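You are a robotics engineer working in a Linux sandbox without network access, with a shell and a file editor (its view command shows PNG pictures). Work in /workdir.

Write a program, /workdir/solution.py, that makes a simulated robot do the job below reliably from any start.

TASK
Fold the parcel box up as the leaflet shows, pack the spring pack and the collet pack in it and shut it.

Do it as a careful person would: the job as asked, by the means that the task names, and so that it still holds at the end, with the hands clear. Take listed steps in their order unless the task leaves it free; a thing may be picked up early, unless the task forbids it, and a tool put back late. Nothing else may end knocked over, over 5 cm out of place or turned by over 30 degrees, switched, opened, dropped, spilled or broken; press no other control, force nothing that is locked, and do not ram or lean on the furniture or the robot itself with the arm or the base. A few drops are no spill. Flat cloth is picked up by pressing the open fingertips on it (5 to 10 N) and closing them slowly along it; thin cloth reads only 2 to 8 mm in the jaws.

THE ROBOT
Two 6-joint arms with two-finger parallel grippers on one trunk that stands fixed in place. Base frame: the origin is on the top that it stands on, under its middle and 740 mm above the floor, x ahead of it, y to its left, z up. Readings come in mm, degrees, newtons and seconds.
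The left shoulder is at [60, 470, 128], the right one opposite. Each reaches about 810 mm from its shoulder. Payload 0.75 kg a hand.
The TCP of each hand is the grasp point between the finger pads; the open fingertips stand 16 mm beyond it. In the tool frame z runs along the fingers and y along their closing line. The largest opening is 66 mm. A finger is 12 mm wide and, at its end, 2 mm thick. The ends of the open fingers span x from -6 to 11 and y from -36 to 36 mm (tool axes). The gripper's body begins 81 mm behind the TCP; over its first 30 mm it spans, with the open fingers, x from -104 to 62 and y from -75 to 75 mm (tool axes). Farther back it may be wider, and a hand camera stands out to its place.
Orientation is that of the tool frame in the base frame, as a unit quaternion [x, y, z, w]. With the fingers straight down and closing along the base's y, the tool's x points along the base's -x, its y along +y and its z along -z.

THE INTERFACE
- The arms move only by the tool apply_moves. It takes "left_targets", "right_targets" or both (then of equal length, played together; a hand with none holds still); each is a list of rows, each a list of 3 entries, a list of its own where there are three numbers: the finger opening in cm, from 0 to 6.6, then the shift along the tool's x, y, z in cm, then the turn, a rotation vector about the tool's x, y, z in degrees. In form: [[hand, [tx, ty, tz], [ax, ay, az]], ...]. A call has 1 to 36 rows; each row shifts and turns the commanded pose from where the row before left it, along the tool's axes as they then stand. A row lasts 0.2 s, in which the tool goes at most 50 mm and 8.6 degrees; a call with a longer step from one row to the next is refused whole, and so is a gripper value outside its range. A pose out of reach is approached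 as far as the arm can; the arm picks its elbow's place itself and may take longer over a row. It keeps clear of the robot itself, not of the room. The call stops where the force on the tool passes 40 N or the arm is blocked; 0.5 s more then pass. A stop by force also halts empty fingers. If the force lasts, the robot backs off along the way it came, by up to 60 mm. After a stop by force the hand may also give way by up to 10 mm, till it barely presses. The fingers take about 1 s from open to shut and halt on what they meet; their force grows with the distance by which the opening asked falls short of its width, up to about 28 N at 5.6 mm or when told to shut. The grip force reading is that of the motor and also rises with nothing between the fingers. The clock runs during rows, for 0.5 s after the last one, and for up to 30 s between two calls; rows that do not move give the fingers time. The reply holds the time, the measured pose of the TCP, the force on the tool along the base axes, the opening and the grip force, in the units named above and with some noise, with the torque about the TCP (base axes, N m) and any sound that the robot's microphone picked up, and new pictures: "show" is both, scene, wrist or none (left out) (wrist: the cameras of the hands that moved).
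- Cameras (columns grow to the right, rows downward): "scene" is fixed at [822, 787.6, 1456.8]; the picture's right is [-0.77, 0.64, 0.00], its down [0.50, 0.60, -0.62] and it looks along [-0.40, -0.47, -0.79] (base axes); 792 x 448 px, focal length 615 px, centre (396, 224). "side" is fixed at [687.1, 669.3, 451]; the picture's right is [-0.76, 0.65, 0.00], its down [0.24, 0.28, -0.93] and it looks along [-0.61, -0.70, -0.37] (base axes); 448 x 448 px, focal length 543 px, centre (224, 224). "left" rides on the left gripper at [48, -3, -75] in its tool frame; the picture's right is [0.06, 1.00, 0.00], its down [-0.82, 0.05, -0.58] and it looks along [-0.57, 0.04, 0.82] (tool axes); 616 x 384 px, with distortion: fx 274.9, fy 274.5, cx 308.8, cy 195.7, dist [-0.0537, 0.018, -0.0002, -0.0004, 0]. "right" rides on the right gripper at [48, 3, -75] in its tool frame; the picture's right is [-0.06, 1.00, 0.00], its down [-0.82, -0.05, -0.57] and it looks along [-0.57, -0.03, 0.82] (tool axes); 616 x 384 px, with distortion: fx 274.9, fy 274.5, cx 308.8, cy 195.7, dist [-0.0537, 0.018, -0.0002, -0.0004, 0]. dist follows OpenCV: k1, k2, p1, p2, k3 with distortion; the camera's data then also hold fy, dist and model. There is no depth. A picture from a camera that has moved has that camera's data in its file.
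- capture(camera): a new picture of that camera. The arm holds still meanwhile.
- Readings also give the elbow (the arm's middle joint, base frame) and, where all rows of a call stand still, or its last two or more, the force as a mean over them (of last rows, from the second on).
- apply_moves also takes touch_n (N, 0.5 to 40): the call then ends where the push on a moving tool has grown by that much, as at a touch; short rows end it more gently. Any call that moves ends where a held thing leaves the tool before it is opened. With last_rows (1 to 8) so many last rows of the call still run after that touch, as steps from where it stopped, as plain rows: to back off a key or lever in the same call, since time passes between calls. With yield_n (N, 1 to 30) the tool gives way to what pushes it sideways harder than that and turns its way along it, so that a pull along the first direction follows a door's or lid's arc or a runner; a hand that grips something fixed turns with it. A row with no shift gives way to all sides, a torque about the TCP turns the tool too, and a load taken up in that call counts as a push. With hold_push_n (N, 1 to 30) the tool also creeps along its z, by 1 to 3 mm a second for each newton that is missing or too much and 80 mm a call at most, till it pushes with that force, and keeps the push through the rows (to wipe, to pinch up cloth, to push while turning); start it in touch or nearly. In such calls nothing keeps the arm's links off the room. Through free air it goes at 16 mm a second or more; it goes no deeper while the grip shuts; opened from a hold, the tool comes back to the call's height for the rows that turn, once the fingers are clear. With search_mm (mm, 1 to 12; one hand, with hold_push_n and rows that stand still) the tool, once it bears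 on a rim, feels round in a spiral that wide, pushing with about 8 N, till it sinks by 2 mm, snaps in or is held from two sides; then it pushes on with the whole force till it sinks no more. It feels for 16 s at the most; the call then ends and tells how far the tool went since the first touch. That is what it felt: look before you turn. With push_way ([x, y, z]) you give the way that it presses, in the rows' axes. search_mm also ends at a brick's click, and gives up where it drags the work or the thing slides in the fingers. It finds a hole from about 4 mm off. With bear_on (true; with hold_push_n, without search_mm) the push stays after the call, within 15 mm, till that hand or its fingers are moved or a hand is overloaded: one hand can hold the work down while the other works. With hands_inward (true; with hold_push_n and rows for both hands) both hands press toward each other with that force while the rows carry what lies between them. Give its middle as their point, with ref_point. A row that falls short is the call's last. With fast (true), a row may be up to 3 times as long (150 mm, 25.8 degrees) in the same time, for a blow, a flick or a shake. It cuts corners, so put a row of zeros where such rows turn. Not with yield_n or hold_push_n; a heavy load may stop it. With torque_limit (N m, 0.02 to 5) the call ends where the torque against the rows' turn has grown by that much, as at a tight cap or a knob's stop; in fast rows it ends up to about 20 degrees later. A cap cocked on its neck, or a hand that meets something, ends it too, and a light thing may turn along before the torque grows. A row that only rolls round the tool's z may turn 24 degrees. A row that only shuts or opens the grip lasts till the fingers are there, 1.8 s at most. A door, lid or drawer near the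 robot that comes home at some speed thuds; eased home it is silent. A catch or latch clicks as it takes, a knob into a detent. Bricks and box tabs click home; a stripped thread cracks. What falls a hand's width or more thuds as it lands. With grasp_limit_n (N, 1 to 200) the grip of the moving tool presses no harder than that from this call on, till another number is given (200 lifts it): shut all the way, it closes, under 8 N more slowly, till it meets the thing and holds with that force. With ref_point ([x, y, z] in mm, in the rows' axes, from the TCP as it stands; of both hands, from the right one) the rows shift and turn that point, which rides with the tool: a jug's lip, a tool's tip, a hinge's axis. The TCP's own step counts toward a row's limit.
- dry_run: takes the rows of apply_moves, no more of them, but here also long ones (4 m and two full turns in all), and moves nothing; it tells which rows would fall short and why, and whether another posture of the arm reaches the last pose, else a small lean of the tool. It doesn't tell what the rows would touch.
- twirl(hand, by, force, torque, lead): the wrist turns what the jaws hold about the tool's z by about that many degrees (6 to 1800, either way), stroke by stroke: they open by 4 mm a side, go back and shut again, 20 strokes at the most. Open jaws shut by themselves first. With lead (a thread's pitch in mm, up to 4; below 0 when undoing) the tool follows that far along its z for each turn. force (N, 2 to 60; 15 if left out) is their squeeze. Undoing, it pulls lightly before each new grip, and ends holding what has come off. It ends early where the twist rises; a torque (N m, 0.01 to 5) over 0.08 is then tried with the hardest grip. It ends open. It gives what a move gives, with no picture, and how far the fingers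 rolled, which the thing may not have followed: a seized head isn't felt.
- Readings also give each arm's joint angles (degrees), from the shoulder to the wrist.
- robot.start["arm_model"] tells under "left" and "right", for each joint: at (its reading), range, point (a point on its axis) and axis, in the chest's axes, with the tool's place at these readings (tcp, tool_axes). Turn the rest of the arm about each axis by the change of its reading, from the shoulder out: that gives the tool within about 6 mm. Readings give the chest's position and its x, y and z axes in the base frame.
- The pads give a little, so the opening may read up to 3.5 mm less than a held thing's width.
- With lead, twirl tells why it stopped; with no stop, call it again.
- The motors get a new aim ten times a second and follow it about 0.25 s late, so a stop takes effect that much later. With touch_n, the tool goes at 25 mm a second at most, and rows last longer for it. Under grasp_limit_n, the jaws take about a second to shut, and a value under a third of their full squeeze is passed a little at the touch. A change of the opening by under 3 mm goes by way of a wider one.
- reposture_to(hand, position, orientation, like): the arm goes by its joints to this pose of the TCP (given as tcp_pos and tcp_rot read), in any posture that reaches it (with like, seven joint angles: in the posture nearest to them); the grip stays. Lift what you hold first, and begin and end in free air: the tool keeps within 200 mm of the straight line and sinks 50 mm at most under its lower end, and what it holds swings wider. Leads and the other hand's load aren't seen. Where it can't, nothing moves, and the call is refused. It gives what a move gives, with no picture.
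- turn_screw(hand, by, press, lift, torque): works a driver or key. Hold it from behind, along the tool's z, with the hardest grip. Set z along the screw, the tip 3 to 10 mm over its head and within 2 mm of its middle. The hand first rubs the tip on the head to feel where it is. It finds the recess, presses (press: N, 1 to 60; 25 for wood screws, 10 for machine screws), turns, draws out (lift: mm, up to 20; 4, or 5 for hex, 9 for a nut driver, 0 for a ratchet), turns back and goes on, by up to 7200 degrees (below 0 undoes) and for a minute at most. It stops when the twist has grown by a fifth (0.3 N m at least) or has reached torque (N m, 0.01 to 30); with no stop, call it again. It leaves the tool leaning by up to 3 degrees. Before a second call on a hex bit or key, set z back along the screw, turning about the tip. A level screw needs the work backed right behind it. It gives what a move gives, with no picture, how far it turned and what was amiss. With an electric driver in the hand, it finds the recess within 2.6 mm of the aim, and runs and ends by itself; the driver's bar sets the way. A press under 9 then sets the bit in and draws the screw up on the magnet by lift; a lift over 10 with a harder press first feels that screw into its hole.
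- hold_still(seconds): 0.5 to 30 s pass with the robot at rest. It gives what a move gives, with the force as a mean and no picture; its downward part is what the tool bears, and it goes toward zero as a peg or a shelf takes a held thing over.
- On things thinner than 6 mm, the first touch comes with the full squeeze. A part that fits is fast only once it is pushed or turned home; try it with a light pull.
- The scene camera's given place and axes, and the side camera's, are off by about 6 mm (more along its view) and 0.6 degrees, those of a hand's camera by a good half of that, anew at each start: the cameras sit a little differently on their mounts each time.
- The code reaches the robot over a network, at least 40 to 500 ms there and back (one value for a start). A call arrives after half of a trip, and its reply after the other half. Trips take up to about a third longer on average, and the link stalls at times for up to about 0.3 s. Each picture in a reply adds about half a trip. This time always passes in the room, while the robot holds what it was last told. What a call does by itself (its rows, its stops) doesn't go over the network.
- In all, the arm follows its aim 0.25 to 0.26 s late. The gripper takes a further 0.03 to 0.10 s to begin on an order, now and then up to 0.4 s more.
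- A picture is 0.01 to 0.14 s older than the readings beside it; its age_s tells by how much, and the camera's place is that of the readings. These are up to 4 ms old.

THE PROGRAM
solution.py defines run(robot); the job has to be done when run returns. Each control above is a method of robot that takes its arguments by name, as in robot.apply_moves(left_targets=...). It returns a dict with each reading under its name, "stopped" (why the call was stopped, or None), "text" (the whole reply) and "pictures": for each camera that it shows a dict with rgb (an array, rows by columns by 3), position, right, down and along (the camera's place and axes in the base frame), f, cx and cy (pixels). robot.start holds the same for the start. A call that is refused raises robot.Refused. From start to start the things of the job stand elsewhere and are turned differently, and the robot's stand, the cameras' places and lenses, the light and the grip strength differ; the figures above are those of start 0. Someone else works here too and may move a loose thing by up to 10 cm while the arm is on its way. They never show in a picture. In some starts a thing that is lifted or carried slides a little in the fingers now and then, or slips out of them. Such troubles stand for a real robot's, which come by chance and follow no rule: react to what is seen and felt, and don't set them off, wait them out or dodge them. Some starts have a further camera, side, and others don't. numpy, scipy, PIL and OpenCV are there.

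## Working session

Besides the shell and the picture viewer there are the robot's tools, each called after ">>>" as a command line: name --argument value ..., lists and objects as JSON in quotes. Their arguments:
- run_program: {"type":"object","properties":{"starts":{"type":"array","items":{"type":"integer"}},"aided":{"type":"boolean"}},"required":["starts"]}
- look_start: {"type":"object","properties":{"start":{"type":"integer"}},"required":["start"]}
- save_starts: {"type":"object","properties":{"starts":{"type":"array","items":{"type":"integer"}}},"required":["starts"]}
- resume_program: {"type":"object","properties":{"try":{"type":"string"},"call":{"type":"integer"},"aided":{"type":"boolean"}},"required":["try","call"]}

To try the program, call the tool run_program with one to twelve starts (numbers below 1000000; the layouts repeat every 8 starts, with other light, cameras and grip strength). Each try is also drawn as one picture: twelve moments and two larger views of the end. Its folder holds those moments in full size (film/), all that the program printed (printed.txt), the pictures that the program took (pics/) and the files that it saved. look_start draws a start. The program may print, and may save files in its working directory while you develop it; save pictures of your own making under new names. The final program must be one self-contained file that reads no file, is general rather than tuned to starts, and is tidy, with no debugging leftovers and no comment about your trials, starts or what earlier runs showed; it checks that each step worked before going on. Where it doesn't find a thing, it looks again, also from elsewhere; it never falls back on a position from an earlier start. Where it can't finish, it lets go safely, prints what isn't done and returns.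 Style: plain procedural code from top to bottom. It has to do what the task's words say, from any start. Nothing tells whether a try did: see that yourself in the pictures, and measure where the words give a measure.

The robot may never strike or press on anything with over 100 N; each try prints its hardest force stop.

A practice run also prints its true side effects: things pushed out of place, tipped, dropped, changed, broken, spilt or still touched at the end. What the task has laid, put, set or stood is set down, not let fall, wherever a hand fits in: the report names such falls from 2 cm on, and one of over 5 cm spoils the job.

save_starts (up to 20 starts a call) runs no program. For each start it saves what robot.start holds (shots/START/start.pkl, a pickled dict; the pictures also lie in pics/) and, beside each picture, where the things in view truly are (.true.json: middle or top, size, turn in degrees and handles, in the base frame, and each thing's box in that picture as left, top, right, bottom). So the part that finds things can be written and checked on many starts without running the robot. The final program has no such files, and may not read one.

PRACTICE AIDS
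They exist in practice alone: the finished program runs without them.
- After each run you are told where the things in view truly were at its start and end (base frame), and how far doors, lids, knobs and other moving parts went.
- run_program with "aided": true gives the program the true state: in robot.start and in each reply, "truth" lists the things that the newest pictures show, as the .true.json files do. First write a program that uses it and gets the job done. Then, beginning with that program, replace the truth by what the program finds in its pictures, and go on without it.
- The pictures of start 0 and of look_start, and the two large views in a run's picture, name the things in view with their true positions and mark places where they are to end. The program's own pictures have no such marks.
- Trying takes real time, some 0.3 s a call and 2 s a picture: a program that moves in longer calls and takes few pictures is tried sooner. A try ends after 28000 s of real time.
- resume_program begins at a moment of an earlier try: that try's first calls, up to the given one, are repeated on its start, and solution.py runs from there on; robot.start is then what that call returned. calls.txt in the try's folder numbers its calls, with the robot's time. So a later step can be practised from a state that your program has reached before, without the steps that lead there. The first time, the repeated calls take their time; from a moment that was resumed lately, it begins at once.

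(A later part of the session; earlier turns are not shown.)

```bash
cd /workdir; cat dev/c_see.py
```

```text
def make_rims():
    """A map of the flat blank's panels (1 mm a pixel), and points along their rims: panel, place, way out, cut or creased."""
    chart, rims = np.full((620, 320), 255, np.uint8), []
    for i, (name, (_, _, _, outline)) in enumerate(PANELS.items()):
        poly = np.array(outline, float)
        cv2.fillPoly(chart, [np.int32((poly + CHART) * 16)], i, shift=4)
        sense = np.sign(cv2.contourArea(np.float32(poly), True))
        creases = [(point, out) for n, (parent, point, out, _) in PANELS.items() if parent and name in (n, parent)]
        for p, q in zip(poly, np.roll(poly, -1, 0)):
            length = np.linalg.norm(q - p)
            way = (q - p) / length
            cut = not any(np.abs((np.array([p, q]) - point) @ out).max() < 0.01 for point, out in creases)
            if length > 12:
                rims += [[i, *(p + s * way), sense * way[1], -sense * way[0], cut] for s in np.linspace(3, length - 3, int(length / 5))]
    return chart, np.array(rims)


CHART = np.array([160, 390])
MAP, RIMS = make_rims()


def all_panels(box, folds):
    return np.array([box @ panel_pose(name, folds) for name in PANELS])


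def pixel(image, uv, outside=0):
    u, v = np.rint(uv[..., 0]).astype(int), np.rint(uv[..., 1]).astype(int)
    inside = (u >= 0) & (v >= 0) & (u < image.shape[1]) & (v < image.shape[0])
    return np.where(inside, image[v * inside, u * inside], outside)


def given_pose(picture):
    return mat(picture['position'], ortho(np.column_stack([picture[k] for k in ('right', 'down', 'along')])))


def warmth(rgb):
    return (rgb[..., 0] - rgb[..., 2]) / (rgb.sum(-1) + 30)


def white_balance(pictures):
    """Colour gains that give card its usual hue in this camera."""
    rgb = np.concatenate([np.float32(p['rgb'][::4, ::4]).reshape(-1, 3) for p in pictures])
    tone = np.median(rgb[(warmth(rgb) > 0.03) & (rgb.max(1) > 80)], 0)
    return np.float32([0.394, 0.342, 0.264]) * tone.sum() / tone


def make_view(picture, T, gain):
    """A picture with its camera, and maps of what looks like card, like the bench and like the robot."""
    rgb = np.float32(picture['rgb']) * gain
    soft = cv2.GaussianBlur(rgb, (0, 0), 0.8)
    warm, light = warmth(soft), soft.max(2)
    dark = cv2.morphologyEx(np.uint8((light < 70) & (warm > -0.06)), cv2.MORPH_OPEN, np.ones((7, 7)))
    return dict(T=T, rgb=soft, f=np.array([picture['f'], picture.get('fy', picture['f'])]), centre=np.array([picture['cx'], picture['cy']]),
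                dist=picture.get('dist', np.zeros(5)), card=(warm > 0.05) & (light > 60), bench=warm < -0.04,
                free=cv2.dilate(dark, np.ones((7, 7))) == 0, shade=cv2.GaussianBlur(rgb[..., 0] - 0.5 * rgb[..., 2], (0, 0), 0.6))


def project(view, T, points):
    p = (points - T[:3, 3]) @ T[:3, :3]
    x = p[..., :2] / np.maximum(p[..., 2:], 1)
    r = np.minimum((x * x).sum(-1, keepdims=True), 3)
    return view['centre'] + view['f'] * x * (1 + r * (view['dist'][0] + r * view['dist'][1]))


def rays(view, T, uv):
    x = y = (uv - view['centre']) / view['f']
    for _ in range(4):
        r = np.minimum((x * x).sum(-1, keepdims=True), 3)
        x = y / (1 + r * (view['dist'][0] + r * view['dist'][1]))
    return np.concatenate([x, np.ones_like(x[..., :1])], -1) @ T[:3, :3].T


def first_hit(poses, eye, ways):
    """Which panel each ray meets first (-1: none)."""
    depth, which = np.full(len(ways), np.inf), np.full(len(ways), -1)
    for i, P in enumerate(poses):
        o, d = at(inv(P), eye), ways @ P[:3, :3]
        t = (3 * (o[2] > 1.5) - o[2]) / np.where(np.abs(d[:, 2]) > 1e-6, d[:, 2], 1e-6)
        hit = (pixel(MAP, o[:2] + t[:, None] * d[:, :2] + CHART, 255) == i) & (t > 0) & (t < depth)
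        depth[hit], which[hit] = t[hit], i
    return which


def rim_points(poses, panel, local):
    return np.einsum('nij,nj->ni', poses[panel, :3, :3], local) + poses[panel, :3, 3]


def rims_in_view(view, T, poses):
    """The rim points that should show as edges: their panel, place on it, pixel, way out in the picture, and whether bench lies beyond."""
    panel, eye = RIMS[:, 0].astype(int), T[:3, 3]
    eyes = np.array([at(inv(P), eye) for P in poses])[panel]
    local, out = np.c_[RIMS[:, 1:3], 3.0 * (eyes[:, 2] > 1.5)], np.c_[RIMS[:, 3:5], np.zeros(len(RIMS))]
    uv, beside, beyond, under = (project(view, T, rim_points(poses, panel, p)) for p in (local, local + cross(out, UP), local + out, local * [1, 1, -1] + 3 * UP))
    normal = (beside - uv)[:, ::-1] * [1, -1]
    normal *= (np.sign(((beyond - uv) * normal).sum(1)) / (np.linalg.norm(normal, axis=1) + 1e-9))[:, None]
    thick = ((under - uv) * normal).sum(1)
    inner, outer = (first_hit(poses, eye, rays(view, T, uv + d[:, None] * normal)) for d in (np.full(len(uv), -3.0), np.maximum(thick, 0) + 3))
    edge = first_hit(poses, eye, rays(view, T, uv - normal))
    ahead = (rim_points(poses, panel, local) - eye) @ T[:3, 2] > 30
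    keep = ahead & (inner == panel) & (edge == panel) & ((outer < 0) | (RIMS[:, 5] > 0) & (thick > 1) & (outer != panel))
    return panel[keep], local[keep], uv[keep], normal[keep], outer[keep] < 0


def find_edges(view, uv, normal, clear, width):
    """Where the card's face ends along each normal, and which of these edges are real ones."""
    steps = np.arange(-width - 0.5, width + 0.6, 0.5)
    line = np.float32(uv[:, None] + steps[:, None] * normal[:, None])
    shade = cv2.remap(view['shade'], line[..., 0], line[..., 1], cv2.INTER_LINEAR, borderMode=cv2.BORDER_REPLICATE)
    line, normals = line[:, 1:-1], normal[:, None]
    drop = (shade[:, :-2] - shade[:, 2:]) / (np.abs(shade[:, :-2]) + 25)
    bench = pixel(view['bench'], line + 3 * normals) | pixel(view['bench'], line + 7 * normals)
    sound = pixel(view['free'], line) & pixel(view['card'], line - 2.5 * normals) & (bench | ~clear[:, None])
    best, rows = np.clip((drop * sound * (1 - 0.3 * (steps[1:-1] / width) ** 2)).argmax(1), 1, drop.shape[1] - 2), np.arange(len(uv))
    slope = shade[:, :-2] - shade[:, 2:]
    before, peak, after = (slope[rows, best + i] for i in (-1, 0, 1))
    shift = steps[1:-1][best] + np.clip(0.25 * (after - before) / np.maximum(2 * peak - before - after, 1e-3), -0.7, 0.7)
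    return uv + shift[:, None] * normal, (sound[rows, best] > 0) & (drop[rows, best] > 0.08)


def shifted(box, a, b, turn):
    return box @ mat([a, b, 0], rotm([0, 0, turn]))


def search_box(view, box, folds, reach, turns, margin):
    """The place near box where most of its outline has card inside and bench outside, and the share of it that does."""
    grid = np.arange(-reach, reach + 1, margin)
    shifts = np.stack(np.meshgrid(grid, grid, [0]), -1).reshape(-1, 1, 3)
    best = 0, box
    for turn in np.radians(turns):
        B = shifted(box, 0, 0, turn)
        poses = all_panels(B, folds)
        panel, local, _, normal, clear = rims_in_view(view, view['T'], poses)
        points, normal = rim_points(poses, panel, local)[clear][::3], normal[clear][::3]
        uv = project(view, view['T'], points + shifts)
        step = normal * (margin * view['f'][0] / np.linalg.norm(points - view['T'][:3, 3], axis=1))[:, None]
        score = (pixel(view['card'], uv - step) & pixel(view['bench'], uv + step)).sum(1) / max(len(points), 40)
        if score.max() > best[0]:
            best = score.max(), mat(shifts[score.argmax(), 0]) @ B
    return best


def fit_edges(views, box, folds, loose, slack, widths):
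    """Fit the box's place, the loose creases (name: degrees) and the cameras (slack: mm, degrees) to the edges in the views."""
    names = [n for n in loose if n in PANELS]
    spread = np.r_[np.array(loose.get('box', (0, 0)))[[0, 0, 1]] * [1, 1, np.pi / 180], [loose[n] for n in names],
                   np.tile(np.repeat([slack[0], np.radians(slack[1])], 3), len(views))]

    def state(x):
        x = x * spread
        return (shifted(box, *x[:3]), {**folds, **{n: folds[n] + d for n, d in zip(names, x[3:])}},
                [v['T'] @ mat(c[:3], rotm(c[3:])) for v, c in zip(views, x[3 + len(names):].reshape(-1, 6))])

    def misses(x):
        B, angles, cameras = state(x)
        poses = all_panels(B, angles)
        return np.concatenate([((project(v, T, rim_points(poses, panel, local)) - uv) * normal).sum(1)
                               for v, T, (panel, local, uv, normal) in zip(views, cameras, matches)])

    x, unit_steps = np.zeros(len(spread)), np.eye(len(spread))
    for width in widths:
        B, angles, cameras = state(x)
        matches, expected = [], []
        for v, T in zip(views, cameras):
            panel, local, uv, normal, clear = rims_in_view(v, T, all_panels(B, angles))
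            found, real = find_edges(v, uv, normal, clear, width)
            matches.append((panel[real], local[real], found[real], normal[real]))
            expected.append(panel[pixel(v['free'], uv) > 0])
        r = misses(x)
        J = np.column_stack([(misses(x + 0.01 * e) - r) / 0.01 for e in unit_steps])
        step, noise = np.zeros(len(x)), max(0.6, width / 4)
        for scale in (3, 2, 1, 1):
            weight = 1 / (1 + ((r + J @ step) / noise / scale) ** 2) ** 2 / (2 * noise) ** 2
            H = J.T @ (J * weight[:, None]) + unit_steps
            step = -np.linalg.solve(H, J.T @ (weight * r) + x)
        x += step
    good = np.concatenate([m[0] for m in matches])[np.abs(misses(x)) < 1.2]
    B, angles, cameras = state(x)
    return dict(box=B, folds=angles, cameras=cameras, cover=np.linalg.inv(H) * np.outer(spread, spread),
                seen=np.bincount(good, minlength=len(PANELS)), expected=np.bincount(np.concatenate(expected), minlength=len(PANELS)))


def camera_pose(h, q):
    return fk(S[h], q + S[h]['off'])[0] @ S[h]['mount']


def calibrate(shots, box):
    """Correct each arm's model from views (hand, joints, picture) of the flat blank; give the blank's place and how many views agree."""
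    spread = np.r_[np.tile(np.r_[np.full(6, 0.035), 5, 5, 0.006, 0.006, 3, 3, 6, 0.006, 0.006, 0.006], 2), 100, 100, 0.5]

    def state(x):
        x = x * spread
        return {h: (y[:6], mat([*y[6:8], 0]) @ turned(S[h]['pt'][0] * [1, 1, 0], [*y[8:10], 0]), S[h]['mount'] @ mat(y[10:13], rotm(y[13:])))
                for h, y in zip(HANDS, x[:32].reshape(2, 16))}, shifted(box, *x[32:])

    def camera(h, q, off, stand, mount):
        return stand @ fk(S[h], q + S[h]['off'] + off)[0] @ mount

    def misses(x):
        arms, B = state(x)
        errors = [(inv(B @ T) @ camera(h, q, *arms[h]), L) for h, q, T, L in sights]
        return np.concatenate([L @ np.r_[D[:3, 3], rotv(D[:3, :3])] for D, L in errors] + [x])

    x = np.zeros(len(spread))
    for rough in (True, False):
        (arms, B), sights = state(x), []
        for h, q, picture in shots:
            view = make_view(picture, camera(h, q, *arms[h]), S[h]['gain'])
            near = search_box(view, B, S['folds'], 64, np.arange(-9, 10, 1.5), 8)[1] if rough else B
            fit = fit_edges([view], near, S['folds'], {}, *(((12, 4), (16, 12, 8, 6, 4, 3, 2, 2)) if rough else ((6, 1.2), (6, 4, 3, 2, 2))))
            if fit['seen'].sum() > 50:
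                cover = fit['cover'][-6:, -6:] + np.diag(np.repeat([0.2, 0.001], 3) ** 2)
                sights.append((h, q, inv(near) @ fit['cameras'][0], np.linalg.cholesky(np.linalg.inv(cover)).T))
        result = least_squares(misses, least_squares(misses, x, loss='soft_l1').x, loss='cauchy', f_scale=2.5)
        x = result.x
    agree = [s[0] for s, miss in zip(sights, result.fun[:-len(x)].reshape(-1, 6)) if np.abs(miss).max() < 3]
    S['dbg'] = result, sights  # DEBUG
    return (*state(x), min(agree.count(h) for h in HANDS))


def correct_arm(h, off, stand, mount):
    A = S[h]
    A.update(off=A['off'] + off, goal=A['goal'] + off, mount=mount, pt=at(stand, A['pt']), ax=A['ax'] @ stand[:3, :3].T,
             lim=A['lim'] + np.c_[np.maximum(off, 0), np.minimum(off, 0)], **{k: stand @ A[k] for k in ('stand', 'T', 'cmd')})


def search_pack(view, name, centre, reach, cell, floor):
    """Where a white label lies in a rim of the pack's colour: how clearly, and the pack's pose."""
    length, strong, weak = PACKS[name]
    tint = np.log((view['rgb'][..., strong] + 10) / (view['rgb'][..., weak] + 10))
    maps = np.dstack([np.abs(tint) + (view['rgb'].max(2) < 90), tint]).astype(np.float32)
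    grid = np.arange(-reach - 60, reach + 61, cell)
    plane = np.stack(np.meshgrid(grid, grid, [0]), -1)[:, :, 0]
    best = 0, None
    for yaw in np.radians(np.arange(0, 180, 2 * cell)):
        T = mat([*centre[:2], floor + 18], rotm([0, 0, yaw]))
        uv = np.float32(project(view, view['T'], at(T, plane)))
        flat, sides = cv2.remap(maps, uv[..., 0], uv[..., 1], cv2.INTER_LINEAR), []
        for axis, half, window in ((1, length / 2, (2, 30)), (0, 22.5, (length / 3, 2))):
            band = cv2.blur(flat, tuple(int(w / cell) | 1 for w in window))
            sides += [np.roll(band[..., 1], round(s * (half - 2.5) / cell), axis) - np.roll(band[..., 0], round(s * (half - 8) / cell), axis) for s in (1, -1)]
        sides[2:] = [np.roll(side, round(s * length / 4 / cell), 1) for side in sides[2:] for s in (1, -1)]
        score = (np.min(sides, 0) + 0.3 * np.mean(sides, 0)) * (np.hypot(plane[..., 0], plane[..., 1]) <= reach)
        if score.max() > best[0]:
            best = score.max(), T @ mat(plane.reshape(-1, 3)[score.argmax()] - [0, 0, 18])
    return best
```

```bash
cd /workdir; cat dev/e_lid.py dev/f_main.py
```

```text
def tipped(angle):
    """The motion that tips the box onto its front edge."""
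    return S['box'] @ turned(np.array([0, 98.1, 0]), [-np.radians(angle), 0, 0]) @ inv(S['box'])


def pinch_front():
    h, pinch = S['F'], front_pinch()
    hover(F=(raised(pinch, 80), 36))
    move({h: [(pinch, 36), (pinch, 0)]}, step=15, rest=3)
    check_grip(h, 5, 13)


def release_front():
    move({S['F']: [(None, 36)]}, rest=3)
    move({S['F']: [(raised(goal(S['F']), 75), None)]})


def slide_box(to):
    """Slide the box by its front wall."""
    pinch_front()
    S['box'] = to
    move({S['F']: [(front_pinch(), 0)]}, step=10, turn=2, rest=2)
    release_front()


def lid_grasp(r=22, **folds):
    return flap_grasp('flap', folds, 0, [-1, 0, 0], r)


def raise_back():
    """Tip the box to lift the lid off the bench, take the lid by its flap, push the ears in and raise the back wall."""
    h, k, pinch = S['F'], S['K'], front_pinch()

    def ears(b, z, lean):
        return tool([0, b, z], -tilted(toward(h), lean), toward(h), (8, 0, 16))

    flat = dict(back=-3, lid=0, flap=0)
    pinch_front()
    hover(K=(tipped(30) @ lid_grasp(75, **flat), 66))
    move({h: [(tipped(t) @ pinch, 0) for t in range(0, 31, 5)]}, step=8, turn=3, rest=3)
    snap('tipped'); where(h)
    move({k: [(tipped(30) @ lid_grasp(**flat), grip) for grip in (66, 0)]}, rest=4)
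    move({h: [(tipped(30 - t) @ pinch, 0) for t in range(0, 31, 5)],
          k: [(tipped(30 - t) @ lid_grasp(back=t / 5 - 3, lid=t / 6, flap=0.7 * t), 0) for t in range(0, 31, 5)]}, step=8, turn=3)
    check_grip(k, 0.8, 6)
    release_front()
    hover(F=(ears(-140, 80, 22), 56))
    move({h: [(ears(-145, 10, 10), 56)]}, free=[h])
    move({h: [(ears(-80, 10, 10), 56)]}, step=8)
    snap('ears')
    move({h: [(ears(-80, 8, 45), 56)]}, free=[h])
    move({h: [(ears(-80, 3, 45), 56), (pressed(h, ears(-80, 3, 45), -20 * UP, (8, 0, 16)), 56)]}, step=8)
    move({k: [(lid_grasp(back=t, lid=min(9, 5 + t / 4), flap=21 - 0.42 * t), 0) for t in np.linspace(3, 92, 15)]}, step=12, turn=3)
    snap('back'); where(k)
    move({k: [(lid_grasp(back=92 - 60 * t, lid=9 - 11 * t, flap=18 * t - 18), 0) for t in np.linspace(0, 1, 8)]}, step=15)
    move({k: [(None, 40)]}, rest=3)
    move({k: [(lid_grasp(70, back=30, lid=0, flap=0), 40), (raised(lid_grasp(70, back=30, lid=0, flap=0), 70), 40)]})
    move({h: [(ears(-80, 3, 45), 10), (ears(-80, 14, 45), 10)]}, step=8)
    move({h: [(ears(-50, 40, 35), 10), (ears(-20, 90, 20), 10)]})
    S['folds'].update({'back': 23, 'lid': 7, 'flap': 0, ('ear', 1, -1): 81, ('ear', -1, -1): 81})


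def crease_wing(s):
    h, k, name, slant = S['F'], S['K'], ('wing', s), np.radians(29 - 14 * s)

    def grasp(angle, back=0):
        P = panel_pose(name, {**S['folds'], name: angle})
        z = np.array([-s * np.sin(slant), np.cos(slant), 0])
        x = np.array([-s * np.cos(slant), -np.sin(slant), 0])
        return tool(at(P, np.array([s * 108, -292, 1.5]) - back * z), P[:3, :3] @ z, P[:3, :3] @ x, (3, 0, 16))

    hold, start = holding_pose(h, 0, -30, 30), S['folds'][name]
    hover(K=(raised(grasp(start, 40), 70), 50), F=(raised(hold, 90), 0))
    hold_down(h, hold, 20)
    move({k: [(grasp(start, 39), 50)]}, free=[k])
    move({k: [(grasp(start), 50), (grasp(start), 0)]}, step=12, rest=4)
    check_grip(k, 0.8, 6)
    move({k: [(grasp(t), 0) for t in np.linspace(start, 110, 12)]}, turn=6)
    snap('over'); where(k)
    move({k: [(grasp(t), 0) for t in range(105, 59, -10)]}, turn=6)
    move({k: [(None, 30)]}, rest=3)
    move({k: [(grasp(60, 40), 30), (raised(grasp(60, 40), 70), 30)]})
    lift_off(h, hold)
    S['folds'][name] = 54


def crease_flap():
    h, k = S['F'], S['K']
    hold = holding_pose(h, 0, -30, 30)
    hover(K=(raised(lid_grasp(58), 80), 50), F=(raised(hold, 90), 0))
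    hold_down(h, hold, 20)
    move({k: [(lid_grasp(56), 50)]}, free=[k])
    move({k: [(lid_grasp(), 50), (lid_grasp(), 0)]}, rest=4)
    check_grip(k, 0.8, 6)
    move({k: [(lid_grasp(back=23, lid=3, flap=t), 0) for t in np.linspace(S['folds']['flap'], 120, 13)]}, step=15)
    snap('flap'); where(k)
    move({k: [(lid_grasp(back=23, lid=3, flap=t), 0) for t in range(110, 59, -10)]}, step=15)
    move({k: [(None, 40)]}, rest=3)
    move({k: [(lid_grasp(70, back=23, lid=3, flap=58), 40)]})
    lift_off(h, hold)
    S['folds']['flap'] = 57


def pack_grasp(P):
    """The grasp from above across a pack that lies at pose P."""
    P = inv(S['box']) @ P
    return tool(P[:3, 3] + 3 * UP, -UP, -P[:3, 0] * np.sign(P[0, 0]), (3, 0, 16))


def view_pack(name, P):
    """Look closely at where a pack should lie, and give its pose if it does."""
    h, grasp = S['F'], pack_grasp(P)
    hover(F=(raised(grasp, 115) @ mat([30, 0, 0]), 66))
    clear, P = search_pack(glance([h])[0], name, P[:3, 3], 60, 1.25, P[2, 3])
    return P if clear > 0.2 else None


def find_pack(name):
    """Seek a pack in the scene picture and from the hands' cameras, and look closely at the likeliest places."""
    for _ in range(2):
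        go_to_rest()
        picture = S['robot'].capture(camera='scene')['pictures']['scene']
        views = [make_view(picture, given_pose(picture), white_balance([picture])), *glance(HANDS)]
        finds = [search_pack(view, name, S['box'][:3, 3] * [0.8, 3, 0], 420, 2.5, 0) for view in views]
        for clear, P in sorted(finds, key=lambda find: -find[0]):
            P = view_pack(name, P) if clear > 0.08 else None
            if P is not None:
                return P
    raise Mishap(f'the {name} pack is not to be seen')


def put_pack(name, b):
    h, put = S['F'], tool([0, b, 6], -UP, [-1, 0, 0], (3, 0, 16))
    grasp = pack_grasp(find_pack(name))
    move({h: [(raised(grasp, 25), 66)]}, free=[h])
    move({h: [(grasp, 66), (grasp, 0)]}, step=12, rest=3)
    where(h)
    check_grip(h, 40, 48)
    move({h: [(raised(grasp, 75), 0), (raised(put, 70), 0), (raised(put, 10), 0)]}, free=[h])
    check_grip(h, 40, 48)
    move({h: [(put, 0), (put, 54)]}, step=5, rest=3)
    move({h: [(raised(put, 85), 54)]})


def lid_frame(back, lid):
    """The lid's frame: origin in the middle of its crease, y along it toward the flap, z out of its outer face."""
    return panel_pose('lid', dict(back=back, lid=lid)) @ mat([0, -149.5, 1.5], np.diag([1.0, -1, -1]))


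def tuck_wings():
    """Raise the lid, squeeze its wings together and lower them in between the side walls."""
    h, k = S['F'], S['K']

    def lid_at(angle):
        back = min(90, angle - np.interp(angle, [30, 115], [7, 28])) if angle < 118 else 90
        return lid_frame(back, angle - back)

    def corner(angle, a, off=0, force=0):
        L = lid_at(angle)
        slant, dive = np.radians([np.interp(angle, [30, 115, 150], [66, 20, -10]), np.interp(angle, [30, 80], [8, 27])])
        line, out = np.array([np.cos(dive), 0, -np.sin(dive)]), np.array([np.sin(dive), 0, np.cos(dive)])
        z = -np.cos(slant) * out - np.sin(slant) * np.array([0, 1, 0])
        x = np.cross(z, line)
        T = tool(at(L, np.array([a, 148, off + 1.5]) + (33 - 66 * np.array([1, 0, 0])) * line), L[:3, :3] @ z, L[:3, :3] @ x * -np.sign(x[1]), (3, 0, 16))
        return (pressed(k, T, [-force, 0, 0]) if force else T), 66

    def finger(angle, a, force=0):
        T = tool(at(lid_at(angle), [-a, 142, -28]), [0.47, -0.62, -0.62], [0, 1, -1], (3, 0, 16))
        return (pressed(h, T, [force, 0, 0]) if force else T), 0

    start = S['folds']['back'] + S['folds']['lid']
    under = corner(start, 125, 25)[0]
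    pinch_front()
    hover(K=(raised(under @ mat([0, 0, -70]), 120), 66))
    move({k: [(under @ mat([0, 0, -70]), 66), (under, 66)]})
    move({k: [corner(t, 125) for t in np.linspace(start - 3, 115, 16)]}, step=15, turn=4)
    snap('raised'); where(k)
    release_front()
    hover(F=(finger(115, 135)[0] @ mat([0, 0, -60]), 0))
    move({h: [finger(115, 122)]}, free=[h])
    move({h: [finger(115, 108), finger(115, 84, 5)], k: [corner(115, 108), corner(115, 82, 0, 5)]}, step=6, rest=2)
    snap('squeezed'); where(h); where(k)
    angles = np.linspace(115, 152, 10)
    move({h: [finger(t, 84, 5) for t in angles], k: [corner(t, 82, 0, 5) for t in angles]}, step=8, turn=3)
    snap('lowered'); where(h); where(k)
    move({h: [finger(152, 90), finger(152, 115)], k: [corner(152, 90), corner(152, 100)]}, step=8)
    move({h: [(raised(goal(h), 90), None)], k: [(raised(goal(k), 50), None)]})
    S['folds'].update({'back': 90, 'lid': 60, ('wing', 1): 88, ('wing', -1): 88})


def tuck_flap():
    """Bend the flap in behind the front wall, with the other hand behind the box, and press the lid home."""
    h, k = S['F'], S['K']

    def astride(angle, l, off=0, force=0):
        L = lid_frame(90, angle)
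        T, gap = two_tips(at(L, [0, l, off - 17])[1:], at(L, [0, 160, off + 1.5])[1:], -30, 1)
        return (pressed(h, T, [0, -force, 0]) if force else T), min(66, gap + 1)

    def behind(b, force=0, up=0):
        T = tool([-30, b, 44 + up], -tilted(toward(k), 40), toward(k), (-2, 0, 16))
        return (pressed(k, T, [0, force, 0]) if force else T), 50

    angle = S['folds']['lid'] + S['folds']['back'] - 90
    hover(F=astride(angle, 208, 60), K=behind(-130, 0, 70))
    move({h: [astride(angle, 208), astride(68, 208)]}, step=10)
    move({k: [behind(-115), behind(-99)]}, step=12)
    move({h: [astride(70, 197), astride(70, 179, 0, 8)], k: [behind(-98), behind(-98, 8)]}, step=4, rest=4)
    snap('flap'); where(h); where(k)
    move({h: [astride(t, 179, 0, 8) for t in (76, 82)]}, step=4, rest=2)
    snap('lid82'); where(h)
    move({h: [astride(82, 185), astride(82, 208)], k: [behind(-98), behind(-99)]}, step=4, rest=3)
    T, gap = astride(90, 208)
    move({h: [(T, gap), (pressed(h, T, -10 * UP), gap)]}, step=5, rest=2)
    snap('home'); where(h)
    move({h: [(T, gap), astride(90, 208, 15), astride(90, 208, 90)], k: [behind(-100), behind(-120), behind(-130, 0, 90)]})
    S['folds'].update(lid=90, flap=90)


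def glance(hands):
    """Fresh views from these hands' cameras."""
    play({h: [] for h in hands}, show='wrist')
    return [make_view(S['last']['pictures'][h], camera_pose(h, S[h]['q']), S[h]['gain']) for h in hands]


def go_to_rest():
    hover(**{role: (rest_pose(S[role]), 66) for role in 'FK'})


def let_go():
    """Take the load off the hands, open them and draw them clear."""
    def ease(h):
        return true_pose(h), S[h]['grip']

    def release(h):
        width = S['last'][h + '_grip_width']
        return None, min(66, width + 14) if S[h]['grip'] < width - 0.8 else S[h]['grip']

    def back_off(h):
        return goal(h) @ mat([0, 0, -35]), None

    def rise(h):
        return raised(goal(h), np.clip(170 - goal(h)[2, 3], 0, 100)), None

    for aim in (ease, release, back_off, rise):
        for h in HANDS:
            try:
                move({h: [aim(h)]}, step=10, rest=3)
            except Mishap as mishap:
                print(f'while letting go: {mishap}')


def survey():
    """Find the blank, and learn from views of it where each hand truly is."""
    picture = S['robot'].capture(camera='scene')['pictures']['scene']
    view = make_view(picture, given_pose(picture), white_balance([picture]))
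    _, S['box'] = max((search_box(view, plan_frame(210, 0, yaw), S['folds'], 150, range(-30, 31, 3), 10) for yaw in (0, np.pi)), key=lambda find: find[0])
    S['F'], S['K'] = HANDS if S['box'][1, 1] > 0 else HANDS[::-1]
    shots = []
    for q in np.radians(SURVEY):
        n = 1 + int(max(np.degrees(np.abs(q - S[h]['goal']).max()) for h in HANDS) / 7)
        play({h: [(p, 66) for p in np.linspace(S[h]['goal'], q, n + 1)[1:]] for h in HANDS}, rest=2, free=HANDS, show='wrist')
        shots += [(h, S[h]['q'], S['last']['pictures'][h]) for h in HANDS]
    for h in HANDS:
        S[h]['gain'] = white_balance([picture for hand, _, picture in shots if hand == h])
    arms, S['box'], agreeing = calibrate(shots, S['box'])
    for h in HANDS:
        correct_arm(h, *arms[h])
    calibrated(agreeing)  # DEBUG
    return agreeing >= 5


def look(creases=()):
    go_to_rest()
    views = glance(HANDS)
    fit = fit_edges(views, S['box'], S['folds'], {'box': (10, 3), **dict.fromkeys(creases, 12)}, (0.5, 0.1), (12, 8, 6, 4, 3, 2, 2))
    expected = dict(S['folds']), S['box']  # DEBUG
    S['box'], S['folds'] = fit['box'], fit['folds']
    looked(creases, fit, expected)  # DEBUG


def attempt(what, creases, step, *args):
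    try:
        step(*args)
    except Mishap as mishap:
        print(f'{what}: {mishap}')
        trace()  # DEBUG
        let_go()
    look(creases)


def bring_to(nearest, farthest, b):
    """Have the box square to the robot, so far ahead of the mast and b toward the front hand, where both hands have room."""
    side, latched = np.sign(S['box'][1, 1]), S['folds']['inner'] > 60
    for _ in range(3):
        x = S['box'][0, 3]
        place = plan_frame(np.clip(x, nearest + 5, farthest - 5), b * side, np.pi * (side > 0))
        if nearest <= x <= farthest and abs(S['box'][1, 3] - b * side) < 9 and gap(place, S['box'])[1] < 3:
            return
        attempt('sliding the box', (), slide_box if latched else slide_blank, place)


def secure(what, place, least, step, *args):
    """Repeat a step till the cameras show each of its creases bent by at least so many degrees."""
    for _ in range(3):
        if place:
            bring_to(*place)
        attempt(what, least, step, *args)
        if all(S['folds'][name] >= angle for name, angle in least.items()):
            return
    raise Stuck(what)


SURVEY = [[-21, -24, 144, 57, 90, 50], [23, 3, 115, 33, 87, -85], [46, 16, 81, 15, 86, -128],
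          [108, 1, 124, -50, 75, -54], [114, -7, 128, -53, 71, 24], [63, -8, 118, 30, 55, 72], [55, -11, 111, 6, 72, -36]]


def stages():
    yield 'far side', (160, 197, -25), {('side', 1): 55}, fold_side, 1
    yield 'near side', (219, 231, -32), {('side', -1): 55}, fold_side, -1
    for e in (1, -1):
        for s in (-1, 1):
            yield 'ear', (206, 218, -20), {('ear', s, e): 55}, fold_ear, s, e
    yield 'top', (206, 218, -20), {'top': 45, 'front': -9}, crease_top
    yield 'front', (206, 218, -20), {'top': 45, 'front': 40}, raise_front
    yield 'roll', (206, 218, -20), {'front': 75}, roll_front
    yield 'back', (220, 232, 66), {'back': 12, 'lid': -20}, raise_back
    for s in (1, -1):
        yield 'wing', (220, 232, 66), {('wing', s): 40, 'back': 12, 'lid': -20}, crease_wing, s
    yield 'flap', (220, 232, 66), {'flap': 40, 'back': 12, 'lid': -20}, crease_flap
    yield 'spring', None, {}, put_pack, 'spring', -33
    yield 'collet', None, {'back': 12, 'lid': -20}, put_pack, 'collet', 33
    yield 'wings', (220, 232, 66), {'back': 75, 'lid': 40}, tuck_wings
    yield 'shut', None, {'back': 80, 'lid': 84}, tuck_flap
```

```bash
cd /workdir; cat dev/dbg.py dev/exp10.py dev/exp12.py dev/mock.py dev/t_tr.py dev/t_lib.py dev/build.sh dev/film.py dev/t_ov.py
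```

```text
import pickle, sys
np.set_printoptions(suppress=True, linewidth=200, precision=1)
SHOWN, LOG, DBG = {}, [], dict(G=np.eye(4), truth=True, snaps=True)


def print(*a):
    import builtins
    with open('story.txt', 'a') as f:
        builtins.print(*a, file=f)
    if DBG.get('mock') or not str(a[0]).startswith((' ', '[', '--', 'calib')):
        builtins.print(*a)


def slim(r):
    pics = {c: {**p, 'rgb': cv2.imencode('.jpg', np.asarray(p['rgb'])[:, :, ::-1], [cv2.IMWRITE_JPEG_QUALITY, 97 if c != 'scene' else 85, cv2.IMWRITE_JPEG_SAMPLING_FACTOR, 0x111111])[1]} for c, p in (r.get('pictures') or {}).items()}
    return {**r, 'pictures': pics}


def record(r, tag=''):
    if not DBG.get('mock'):
        LOG.append(dict(r=slim(r), tag=tag, box=S.get('box'), folds=dict(S['folds']), **{h: dict(q=S[h]['q'], goal=S[h]['goal'], cam=camera_pose(h, S[h]['q']) if 'mount' in S[h] else None, gain=S[h].get('gain'), true=true_pose(h), aim=goal(h)) for h in HANDS}))


def dump():
    pickle.dump(dict(log=LOG, start=slim(S['robot'].start), G=DBG['G']), open('log.pkl', 'wb'))


def key_of(n, mirror):
    w = n.replace('parcel box ', '').split()
    s = (1 if w[0] == 'left' else -1) * mirror
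    if w[0] in ('left', 'right'):
        return ('side', s) if w[1] == 'side' else ('wing', s) if w[-1] == 'wing' else ('ear', s, 1 if w[1] == 'front' else -1)
    return {'front wall': 'front', 'wall top': 'top', 'inner wall': 'inner', 'back wall': 'back', 'lid': 'lid', 'lid flap': 'flap'}.get(' '.join(w))


def short(k):
    return k if isinstance(k, str) else k[0][0] + ''.join('+' if x > 0 else '-' for x in k[1:])


def true_state(r):
    things = {t['name']: t for t in r.get('truth') or []}
    P, Q = [], []
    for n, p in (('', (0, 0)), (' left side', (-91.2, 0)), (' right side', (91.2, 0)), (' front wall', (0, -96.6)), (' back wall', (0, 96.6))):
        t = things.get('parcel box' + n)
        if t:
            P.append(p); Q.append(t['pivot' if n else 'centre'][:2])
    B = None
    if len(P) > 1:
        P, Q = np.array(P) @ [1, 1j], np.array(Q) @ [1, 1j]
        yaw = np.angle(((Q - Q.mean()) * np.conj(P - P.mean())).sum())
        c = Q.mean() - P.mean() * np.exp(1j * yaw)
        B = DBG['G'] @ plan_frame(c.real, c.imag, yaw)
    mirror = round(np.linalg.det((S['box'] if B is None else B)[:3, :3]))
    return B, {key_of(n, mirror): t['now'] for n, t in things.items() if 'now' in t and n.startswith('parcel box ')}, things


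def box_err(B, T):
    D = inv(T) @ B
    return np.r_[D[:2, 3], np.degrees(np.arctan2(D[1, 0], D[0, 0]))]


def changes(folds):
    new = {k: v for k, v in folds.items() if abs(v - SHOWN.get(k, 0)) > 2.5}
    SHOWN.update(new)
    return sorted(f'{short(k)}={v:.0f}' for k, v in new.items())


def snap(tag='', cam='scene'):
    if DBG.get('mock') or not DBG['snaps']:
        return
    r = S['robot'].capture(camera=cam)
    record(r, tag)
    B, folds, things = true_state(r)
    tilt = things.get('parcel box', {}).get('tilt')
    print(f"  [{len(LOG)}] {tag}", '' if B is None else box_err(B, S['box']), f'tilt{tilt}' if tilt else '', *changes(folds), *[l for l in S['last']['text'].split('\n') if 'heard' in l.lower()])


def calibrated(n):
    B = true_state(S['last'])[0]
    if B is not None:
        DBG['G'] = S['box'] @ inv(B)
    print('calibrated', n, S['box'][:2, 3], *[np.degrees(S[h]['off']) for h in HANDS])


def looked(creases, fit, expected):
    B, folds, things = true_state(S['last'])
    LOG[-1].update(tag='look', creases=list(creases), expected=expected)
    print(f"[{len(LOG)}] t={S['last']['t']:.0f} look", S['box'][:2, 3], '' if B is None else f"err{box_err(S['box'], B)} moved{box_err(B, expected[1])}", *[f"{short(k)}:{S['folds'][k]:.0f}/{folds.get(k, np.nan):.0f}" for k in creases], '|', *changes(folds))
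    if DBG['truth'] and B is not None:
        S['box'] = B
        S['folds'].update(folds)


def where(h, tip=(0, 0, 16)):
    if DBG.get('mock'):
        return
    B = S['box']
    tip = np.array(tip, float) * [1, np.linalg.det(B[:3, :3]), 1]
    g = at(inv(B), at(fk(S[h], S[h]['goal'])[0], tip))
    p = at(inv(B), at(true_pose(h), tip))
    print(f"      {h[0]} at{p} off{p - g} F{np.array(S['last'][h + '_wrist_force']) @ B[:3, :3]} g{S['last'][h + '_grip_width']}")


def trace():
    import traceback
    print('    in', *[f'{f.name}:{f.lineno}' for f in traceback.extract_tb(sys.exc_info()[2])[1:]])


def run(robot):
    begin(robot)
    try:
        survey()
        look()
        for what, *step in stages():
            print('--', what)
            secure(what, *step)
    except (Stuck, Mishap) as e:
        print('STUCK', e)
    finally:
        dump()


def trials(role, name, along, width, x, hold, cases):
    helper = 'F' if role == 'K' else 'K'
    h, other = S[role], S[helper]
    out = np.array([*PANELS[name][2], 0.0])
    sign = np.sign(np.cross(-UP, x) @ out)

    def finger(angle, r, lean, gap=66, force=0, down=0):
        (p, way), tip = on_panel(name, {name: angle}, along, width + r, -1), (3, sign * gap / 2, 16)
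        T = tool(p, -tilted(out, lean), x, tip)
        return (pressed(h, T, -force * way - down * UP, tip) if force else T), gap

    def state(t):
        B, f, things = true_state(S['last'])
        e, way = on_panel(name, f, along, width, -1) if name in f else (np.full(3, np.nan),) * 2
        n = np.cross(np.cross(out, UP), way)
        T = inv(S['box'] if B is None else B) @ true_pose(h)
        p = at(T, np.array([3, sign * 33 * np.linalg.det(S['box'][:3, :3]), 16]))
        F = lambda h: (np.array(S["last"][h + "_wrist_force"]) @ S["box"][:3, :3]).round()
        print(f' {short(name)} {t} tip r{(p - e) @ way:5.1f} n{(p - e) @ n:4.1f} F{F(h)}', *[f'{short(k)}={v:.1f}' for k, v in f.items() if abs(v) > 0.6 and (k == name or isinstance(k, str))], '' if B is None else box_err(B, S['box']))
        return (p - e) @ n

    hover(**{role: (raised(finger(0, 9, 8)[0], 90), 66), helper: (raised(hold, 90), 0)})
    move({h: [finger(12, 7, 8)]}, free=[h])
    hold_down(other, hold)
    for push, lean, down, leans in cases:
        print(' --', push, lean, down)
        move({h: [finger(0, 7, lean), finger(-2, 6, lean)]}, step=8)
        move({h: [finger(-2, 0, lean, force=push, down=2)], other: [(pressed(other, hold, push / 3 * out - 22 * UP), 0)]}, step=5)
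        move({h: [finger(-2, 0, lean, force=push, down=down)]}, step=5)
        state('touch')
        move({h: [finger(3, 0, lean, force=push, down=-2)]}, step=3)
        n = state('up')
        for L in leans:
            move({h: [finger(3, 0, L, force=push, down=-2)]}, step=3, turn=2)
            n = state(L)
            if n < -2 or n > 5:
                break
        move({h: [finger(6, 12, 16), finger(12, 9, 8)], other: [(pressed(other, hold, -22 * UP), 0)]}, step=10)
        state('off')
        B = true_state(S['last'])[0]
        S['box'] = S['box'] if B is None else B
        if n < -2:
            break
    lift_off(other, hold)
    move({h: [(raised(goal(h), 70), 66)]})


def run(robot):
    begin(robot)
    DBG['snaps'] = False
    survey()
    look()
    bring_to(160, 175, -25)
    try:
        trials('K', ('side', 1), -72, 53.1, toward(S['K']), holding_pose(S['F'], max(-25, 155 - S['box'][0, 3]), -40, 38), [(18, 6, 3, (15, 25, 32)), (18, 5, 15, (15, 25, 32)), (24, 5, 15, (15, 25, 32))])
        look()
        bring_to(206, 218, -20)
        hold = tool([0, 110, 3], -tilted(toward(S["K"]), 46), [1, 0, 0], (3, 0, 16))
        trials('F', 'top', 0, 58.4, np.array([-1.0, 0, 0]), hold, [(14, 6, 3, (15, 25, 35, 45)), (14, 5, 15, (15, 25, 35, 45)), (20, 5, 15, (15, 25, 35, 45))])
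        look()
    except Mishap as e:
        print(e)
    dump()
"""Run solution.py on a kinematic stand-in and print the small clearances of each call."""
import sys,pickle,importlib.util,numpy as np
sys.path.insert(0,'dev')
from util import LAY
from scipy.spatial import cKDTree
from scipy.spatial.transform import Rotation as Rot
sp=importlib.util.spec_from_file_location('sol','solution.py'); M=importlib.util.module_from_spec(sp); sp.loader.exec_module(M)
def boxpts(x0,x1,y0,y1,z0,z1,d=7):
    g=np.stack(np.meshgrid(*[np.linspace(a,b,max(2,int((b-a)/d)+1)) for a,b in((x0,x1),(y0,y1),(z0,z1))],indexing='ij'),-1)
    m=np.ones(g.shape[:3],bool); m[1:-1,1:-1,1:-1]=False; return g[m]
BODY=dict(rail=boxpts(-37,25,-75,75,-104,-76),cam=boxpts(25,62,-22,22,-96,-72),big=np.vstack([boxpts(-110,-55,-22,22,-140,-92),boxpts(-55,-30,-15,15,-130,-105)]),motor=boxpts(-35,35,-35,35,-180,-104),wrist=boxpts(-40,40,-40,40,-235,-180,10))
def fingers(g):
    P=[]
    for z in np.arange(16,-77,-4.):
        x0,x1=np.interp(-z,[-16,52],[-3,-28]),np.interp(-z,[-16,52],[9,28]); y0=np.interp(-z,[-16,55],[0,6.5]); y1=np.interp(-z,[-16,35,55],[1.5,23,27])
        p=boxpts(x0,x1,y0,y1,z,z,4)+[0,g/2,0]; P+=[p,p*[1,-1,1]]
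    return np.unique(np.vstack(P),axis=0)
def cardpts(name):
    import cv2
    poly=np.array(M.PANELS[name][3],np.float32); P=[]
    for a,b in zip(poly,np.roll(poly,1,0)): P+=list(np.linspace(a,b,int(np.linalg.norm(a-b)/3)+2))
    P+=[(x,y) for x in np.arange(poly[:,0].min(),poly[:,0].max(),4) for y in np.arange(poly[:,1].min(),poly[:,1].max(),4) if cv2.pointPolygonTest(poly,(float(x),float(y)),False)>0]
    return cKDTree(np.c_[np.array(P),np.full(len(P),1.5)])
CARD={k:cardpts(k) for k in M.PANELS}
class Refused(Exception): pass
class Robot:
    mock=True; Refused=Refused
    def __init__(s,n,pose=None):
        s.start=pickle.load(open(f'shots/{n}/start.pkl','rb')); s.start['mock']=True; x,y,a=pose or LAY[n%8]; s.box=M.plan_frame(x,y,np.radians(a)); s.folds={}; s.front=n%8==7; s.r=dict(s.start); s.r['pictures']={}; s.n=0; s.t=0
    def apply_moves(s,**k): return s.r
    def hold_still(s,**k): return s.r
R=Robot(int(sys.argv[1]),[float(x) for x in sys.argv[2].split(',')] if len(sys.argv)>2 else None)
import os
for kv in os.environ.get('FOLDS','').split():
    k,v=kv.split('=')
    for n in M.PANELS:
        if n==k or n[0]==k: R.folds[n]=float(v)
def play(tracks,rest=1,free=(),tag='',**o):
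    S=M.S; worst={}; S['last']=R.r; n=len(next(iter(tracks.values()))); R.n+=1; R.t+=.2*(n+rest)+.5
    def put(k,d,lim=12):
        if d<lim: worst[k]=min(worst.get(k,99),d)
    for i in range(n):
        for h in tracks:
            S[h]['goal'],S[h]['grip']=tracks[h][i]; S[h]['q']=S[h]['goal']-S[h]['off']
            m=np.degrees(np.minimum(S[h]['goal']-S[h]['lim'][:,0],S[h]['lim'][:,1]-S[h]['goal']))
            put(f'{h[0]}.j{m.argmin()+1}',m.min(),5)
            if abs(S[h]['goal'][4])<.2: put(f'{h[0]}.wrist-straight',np.degrees(abs(S[h]['goal'][4])))
        if i%2 and i<n-1: continue
        W={}
        for h in M.HANDS:
            T,pts,_=M.fk(S[h],S[h]['goal']); W[h]={p:M.at(T,v) for p,v in dict(BODY,fing=fingers(S[h]['grip'])).items()}
            u=M.unit(pts[4]-pts[3]); e=M.frame(u,[.01,.02,1]); W[h]['arm']=pts[4]+boxpts(-33,33,-33,33,-270,0,14)@e.T
        for p,v in W['left'].items():
            t=cKDTree(v)
            for q,w in W['right'].items(): put(f'l.{p}-r.{q}',t.query(w,distance_upper_bound=15)[0].min())
        for h in tracks:
            for p,v in W[h].items():
                rr=np.hypot(v[:,0],v[:,1]); put(f'{h[0]}.{p}-mast',min((rr-22).min(),np.hypot(np.maximum(rr-46,0),np.maximum(v[:,2]-75,0)).min()),22)
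                for y in (470,-470): put(f'{h[0]}.{p}-base',np.hypot(np.maximum(np.hypot(v[:,0]-60,v[:,1]-y)-55,0),np.maximum(v[:,2]-170,0)).min())
                if p!='fing': put(f'{h[0]}.{p}-table',v[:,2].min())
                if R.front:
                    w=M.at(M.inv(M.mat([475,-22,0],M.rotm([0,0,np.radians(4)]))),v)
                    put(f'{h[0]}.{p}-leaflet',np.linalg.norm(np.maximum(0,np.c_[(-96.5+.364*w[:,2]-w[:,0])*.94,np.abs(w[:,1])-210,w[:,2]-265]),axis=1).min(),22)
                if not R.front: put(f'{h[0]}.{p}-behind',(v[:,0]+70+.36*v[:,2]).min())
                if p in('arm','wrist') and v[:,2].min()>300: continue
                loc=M.at(M.inv(S['box']),v)
                for k,t in CARD.items():
                    if p=='fing' and not sys._getframe(1).f_locals.get('joints'): continue
                    put(f'{h[0]}.{p}-{M.short(k)}',t.query(M.at(M.inv(M.panel_pose(k,S['folds'])),loc),distance_upper_bound=15)[0].min()-1.5,8)
    if os.environ.get('Q'): print(R.n,*[(h[0],np.degrees(S[h]['goal']).round()) for h in tracks])
    if worst: print(R.n,[f.f_code.co_name+':'+str(f.f_lineno) for f in (sys._getframe(2),sys._getframe(3)) if f.f_code.co_name not in ('hover','hold_down')][0],' '.join(f'{k}={v:.0f}' for k,v in worst.items()))
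    return True
M.play=play; M.pressed=lambda h,T,*a,**k:T; M.dump=lambda:None; M.DBG['mock']=True
PK={0:((79,306,-155),(217,252,161)),1:((13,286,165),(231,302,-177)),2:((42,240,-176),(198,307,-153)),3:((67,313,-155),(200,322,-144)),4:((49,296,148),(267,272,178)),5:((4,331,149),(189,345,-164)),6:((-2,275,139),(223,327,151)),7:((270,-292,-15),(34,-340,22))}
def survey():
    S=M.S; S['box']=R.box; S['F'],S['K']=M.HANDS if R.box[1,1]>0 else M.HANDS[::-1]
    for h in M.HANDS: S[h]['goal']=S[h]['q']=np.radians(M.SURVEY[-1])
    return True
def find_pack(name):
    x,y,a=PK[int(sys.argv[1])%8][name!='spring']; P=M.mat([x,y,0],M.rotm([0,0,np.radians(a)]))
    M.hover(F=(M.raised(M.pack_grasp(P),115)@M.mat([30,0,0]),66)); return P
M.survey=survey; M.look=lambda *a,**k:M.go_to_rest(); M.check_grip=lambda *a:None; M.find_pack=find_pack
exec(os.environ.get('PATCH',''))
M.run(R); print('calls',R.n,'time',round(R.t))
"""t_tr.py run first last [hands] [tipx,tipy(of half gap),tipz]: where the fingertips were in the box's frame."""
import sys; sys.path.insert(0,'dev')
from t_lib import *
D=pickle.load(open(f'runs/{sys.argv[1]}/log.pkl','rb')); L=D['log']
class R: start=D['start']
begin(R)
for i in range(int(sys.argv[2])-1,int(sys.argv[3])):
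    l=L[i]; B=l['box']; out=[]
    for h in HANDS:
        if len(sys.argv)>4 and h[0] not in sys.argv[4]: continue
        T=inv(B)@l[h]['true']; g=l['r'].get(h+'_grip_width',0)
        if h+'_wrist_force' not in l['r']: continue
        out.append(f"{h[0]} {at(T,[3,g/2,16])}{at(T,[3,-g/2,16])} g{g:.0f} F{(np.array(l['r'][h+'_wrist_force'])@B[:3,:3]).round()}")
    print(i+1,l['tag'],*out)
import sys,pickle,importlib.util,numpy as np,time,cv2,glob
sys.path.insert(0,'dev')
from util import LAY
sp=importlib.util.spec_from_file_location('sol','solution.py'); M=importlib.util.module_from_spec(sp); sp.loader.exec_module(M)
globals().update({k:getattr(M,k) for k in dir(M) if not k.startswith('__')})
def err(B,T):
    D=inv(T)@B; return np.r_[D[:2,3],np.degrees(np.arctan2(D[1,0],D[0,0]))].round(2)
def load(run):
    D=pickle.load(open(glob.glob(f'runs/{run}*/log.pkl')[0] if '_' not in run else f'runs/{run}/log.pkl','rb'))
    for r in [D['start']]+[l['r'] for l in D['log']]:
        for p in (r.get('pictures') or {}).values():
            if np.ndim(p['rgb'])<3: p['rgb']=cv2.imdecode(p['rgb'],1)[:,:,::-1].copy()
    class R: start=D['start']
    begin(R); S['folds']={k:0. for k in PANELS}; DBG['G']=D.get('G',np.eye(4))
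    return D['log']
def overlay(p,T,box,folds,sc=1,flip=True,gain=None):
    v=make_view(p,T,white_balance([p]) if gain is None else gain); im=cv2.resize(p['rgb'][:,:,::-1],None,fx=sc,fy=sc,interpolation=cv2.INTER_CUBIC if sc>=1 else cv2.INTER_AREA)
    panel,local,uv,n,clear=rims_in_view(v,T,all_panels(box,folds))
    f,real=find_edges(v,uv,n,clear,2)
    for u,r in zip(uv,real):
        if np.abs(u).max()<2000: cv2.circle(im,tuple(np.int32(((u+.5)*sc-.5)*16)),14,(0,200,0) if r else (0,0,255),-1,cv2.LINE_AA,4)
    return im[::-1,::-1].copy() if flip else im
def sheet(ims,cols,name='m.png'):
    h=max(i.shape[0] for i in ims); w=max(i.shape[1] for i in ims)
    ims=[cv2.copyMakeBorder(i,0,h-i.shape[0],0,w-i.shape[1],0) for i in ims]
    while len(ims)%cols: ims.append(ims[0]*0)
    cv2.imwrite(name,np.vstack([np.hstack(ims[i:i+cols]) for i in range(0,len(ims),cols)]))
#!/bin/bash
cd /workdir; cat dev/a_core.py dev/b_card.py dev/c_see.py dev/d_steps.py dev/e_lid.py dev/f_main.py dev/dbg.py dev/$1.py > solution.py
import sys,pickle,numpy as np,cv2,glob
# usage: film.py run cam[,cam] first last step cols scale
run=sorted(glob.glob(f'runs/*{sys.argv[1]}*'))[-1] if sys.argv[1]!='last' else sorted(glob.glob('runs/*'))[-1]
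L=pickle.load(open(run+'/log.pkl','rb'))['log']
cams=sys.argv[2].split(','); a,b,st,cols=[int(x) for x in sys.argv[3:7]]; sc=float(sys.argv[7]) if len(sys.argv)>7 else 1
ims=[]
for i,l in enumerate(L):
    if not a<=i+1<=b: continue
    for c in cams:
        d=(l['r'].get('pictures') or {}).get(c)
        if d is None: continue
        im=d['rgb'][:,:,::-1].copy() if np.ndim(d['rgb'])==3 else cv2.imdecode(d['rgb'],1)
        if c in('left','right'): im=im[::-1,::-1].copy()
        else:
            q=(np.array([215,0,45])-d['position']); q=np.array([q@d['right'],q@d['down'],q@d['along']]); u=d['cx']+d['f']*q[0]/q[2]; v=d['cy']+d['f']*q[1]/q[2]
            k=1.45*q[2]/d['f']; im=cv2.warpAffine(im,np.array([[k,0,308-k*u],[0,k,192-k*v]]),(616,384),flags=cv2.INTER_CUBIC)
        im=cv2.resize(im,None,fx=sc,fy=sc,interpolation=cv2.INTER_AREA)
        cv2.putText(im,f"{i+1} {l['tag']}",(3,14),0,.5,(0,0,255),2); ims.append(im)
ims=ims[::st]
while len(ims)%cols: ims.append(ims[0]*0)
cv2.imwrite('m.png',np.vstack([np.hstack(ims[i:i+cols]) for i in range(0,len(ims),cols)])); print(run,len(ims))
"""t_ov.py run entry[,entry] [truth|fit] [scale]: overlay of the model on the wrist pictures of a look."""
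import sys; sys.path.insert(0,'dev')
from t_lib import *
L=load(sys.argv[1]); ims=[]
for n in sys.argv[2].split(','):
    l=L[int(n)-1]; S['box']=l['box']; B,f,_=true_state(l['r']); folds={**l['folds'],**f}
    print(n,{short(k):round(v) for k,v in folds.items()})
    for h in HANDS:
        if h in l['r']['pictures']:
            sc=float(sys.argv[3]) if len(sys.argv)>3 else 2
            im=overlay(l['r']['pictures'][h],l[h]['cam'],B if B is not None else l['box'],folds,sc,gain=l[h]['gain'])
            ims.append(im[:,int(130*sc):int(490*sc)])
sheet(ims,2)
```

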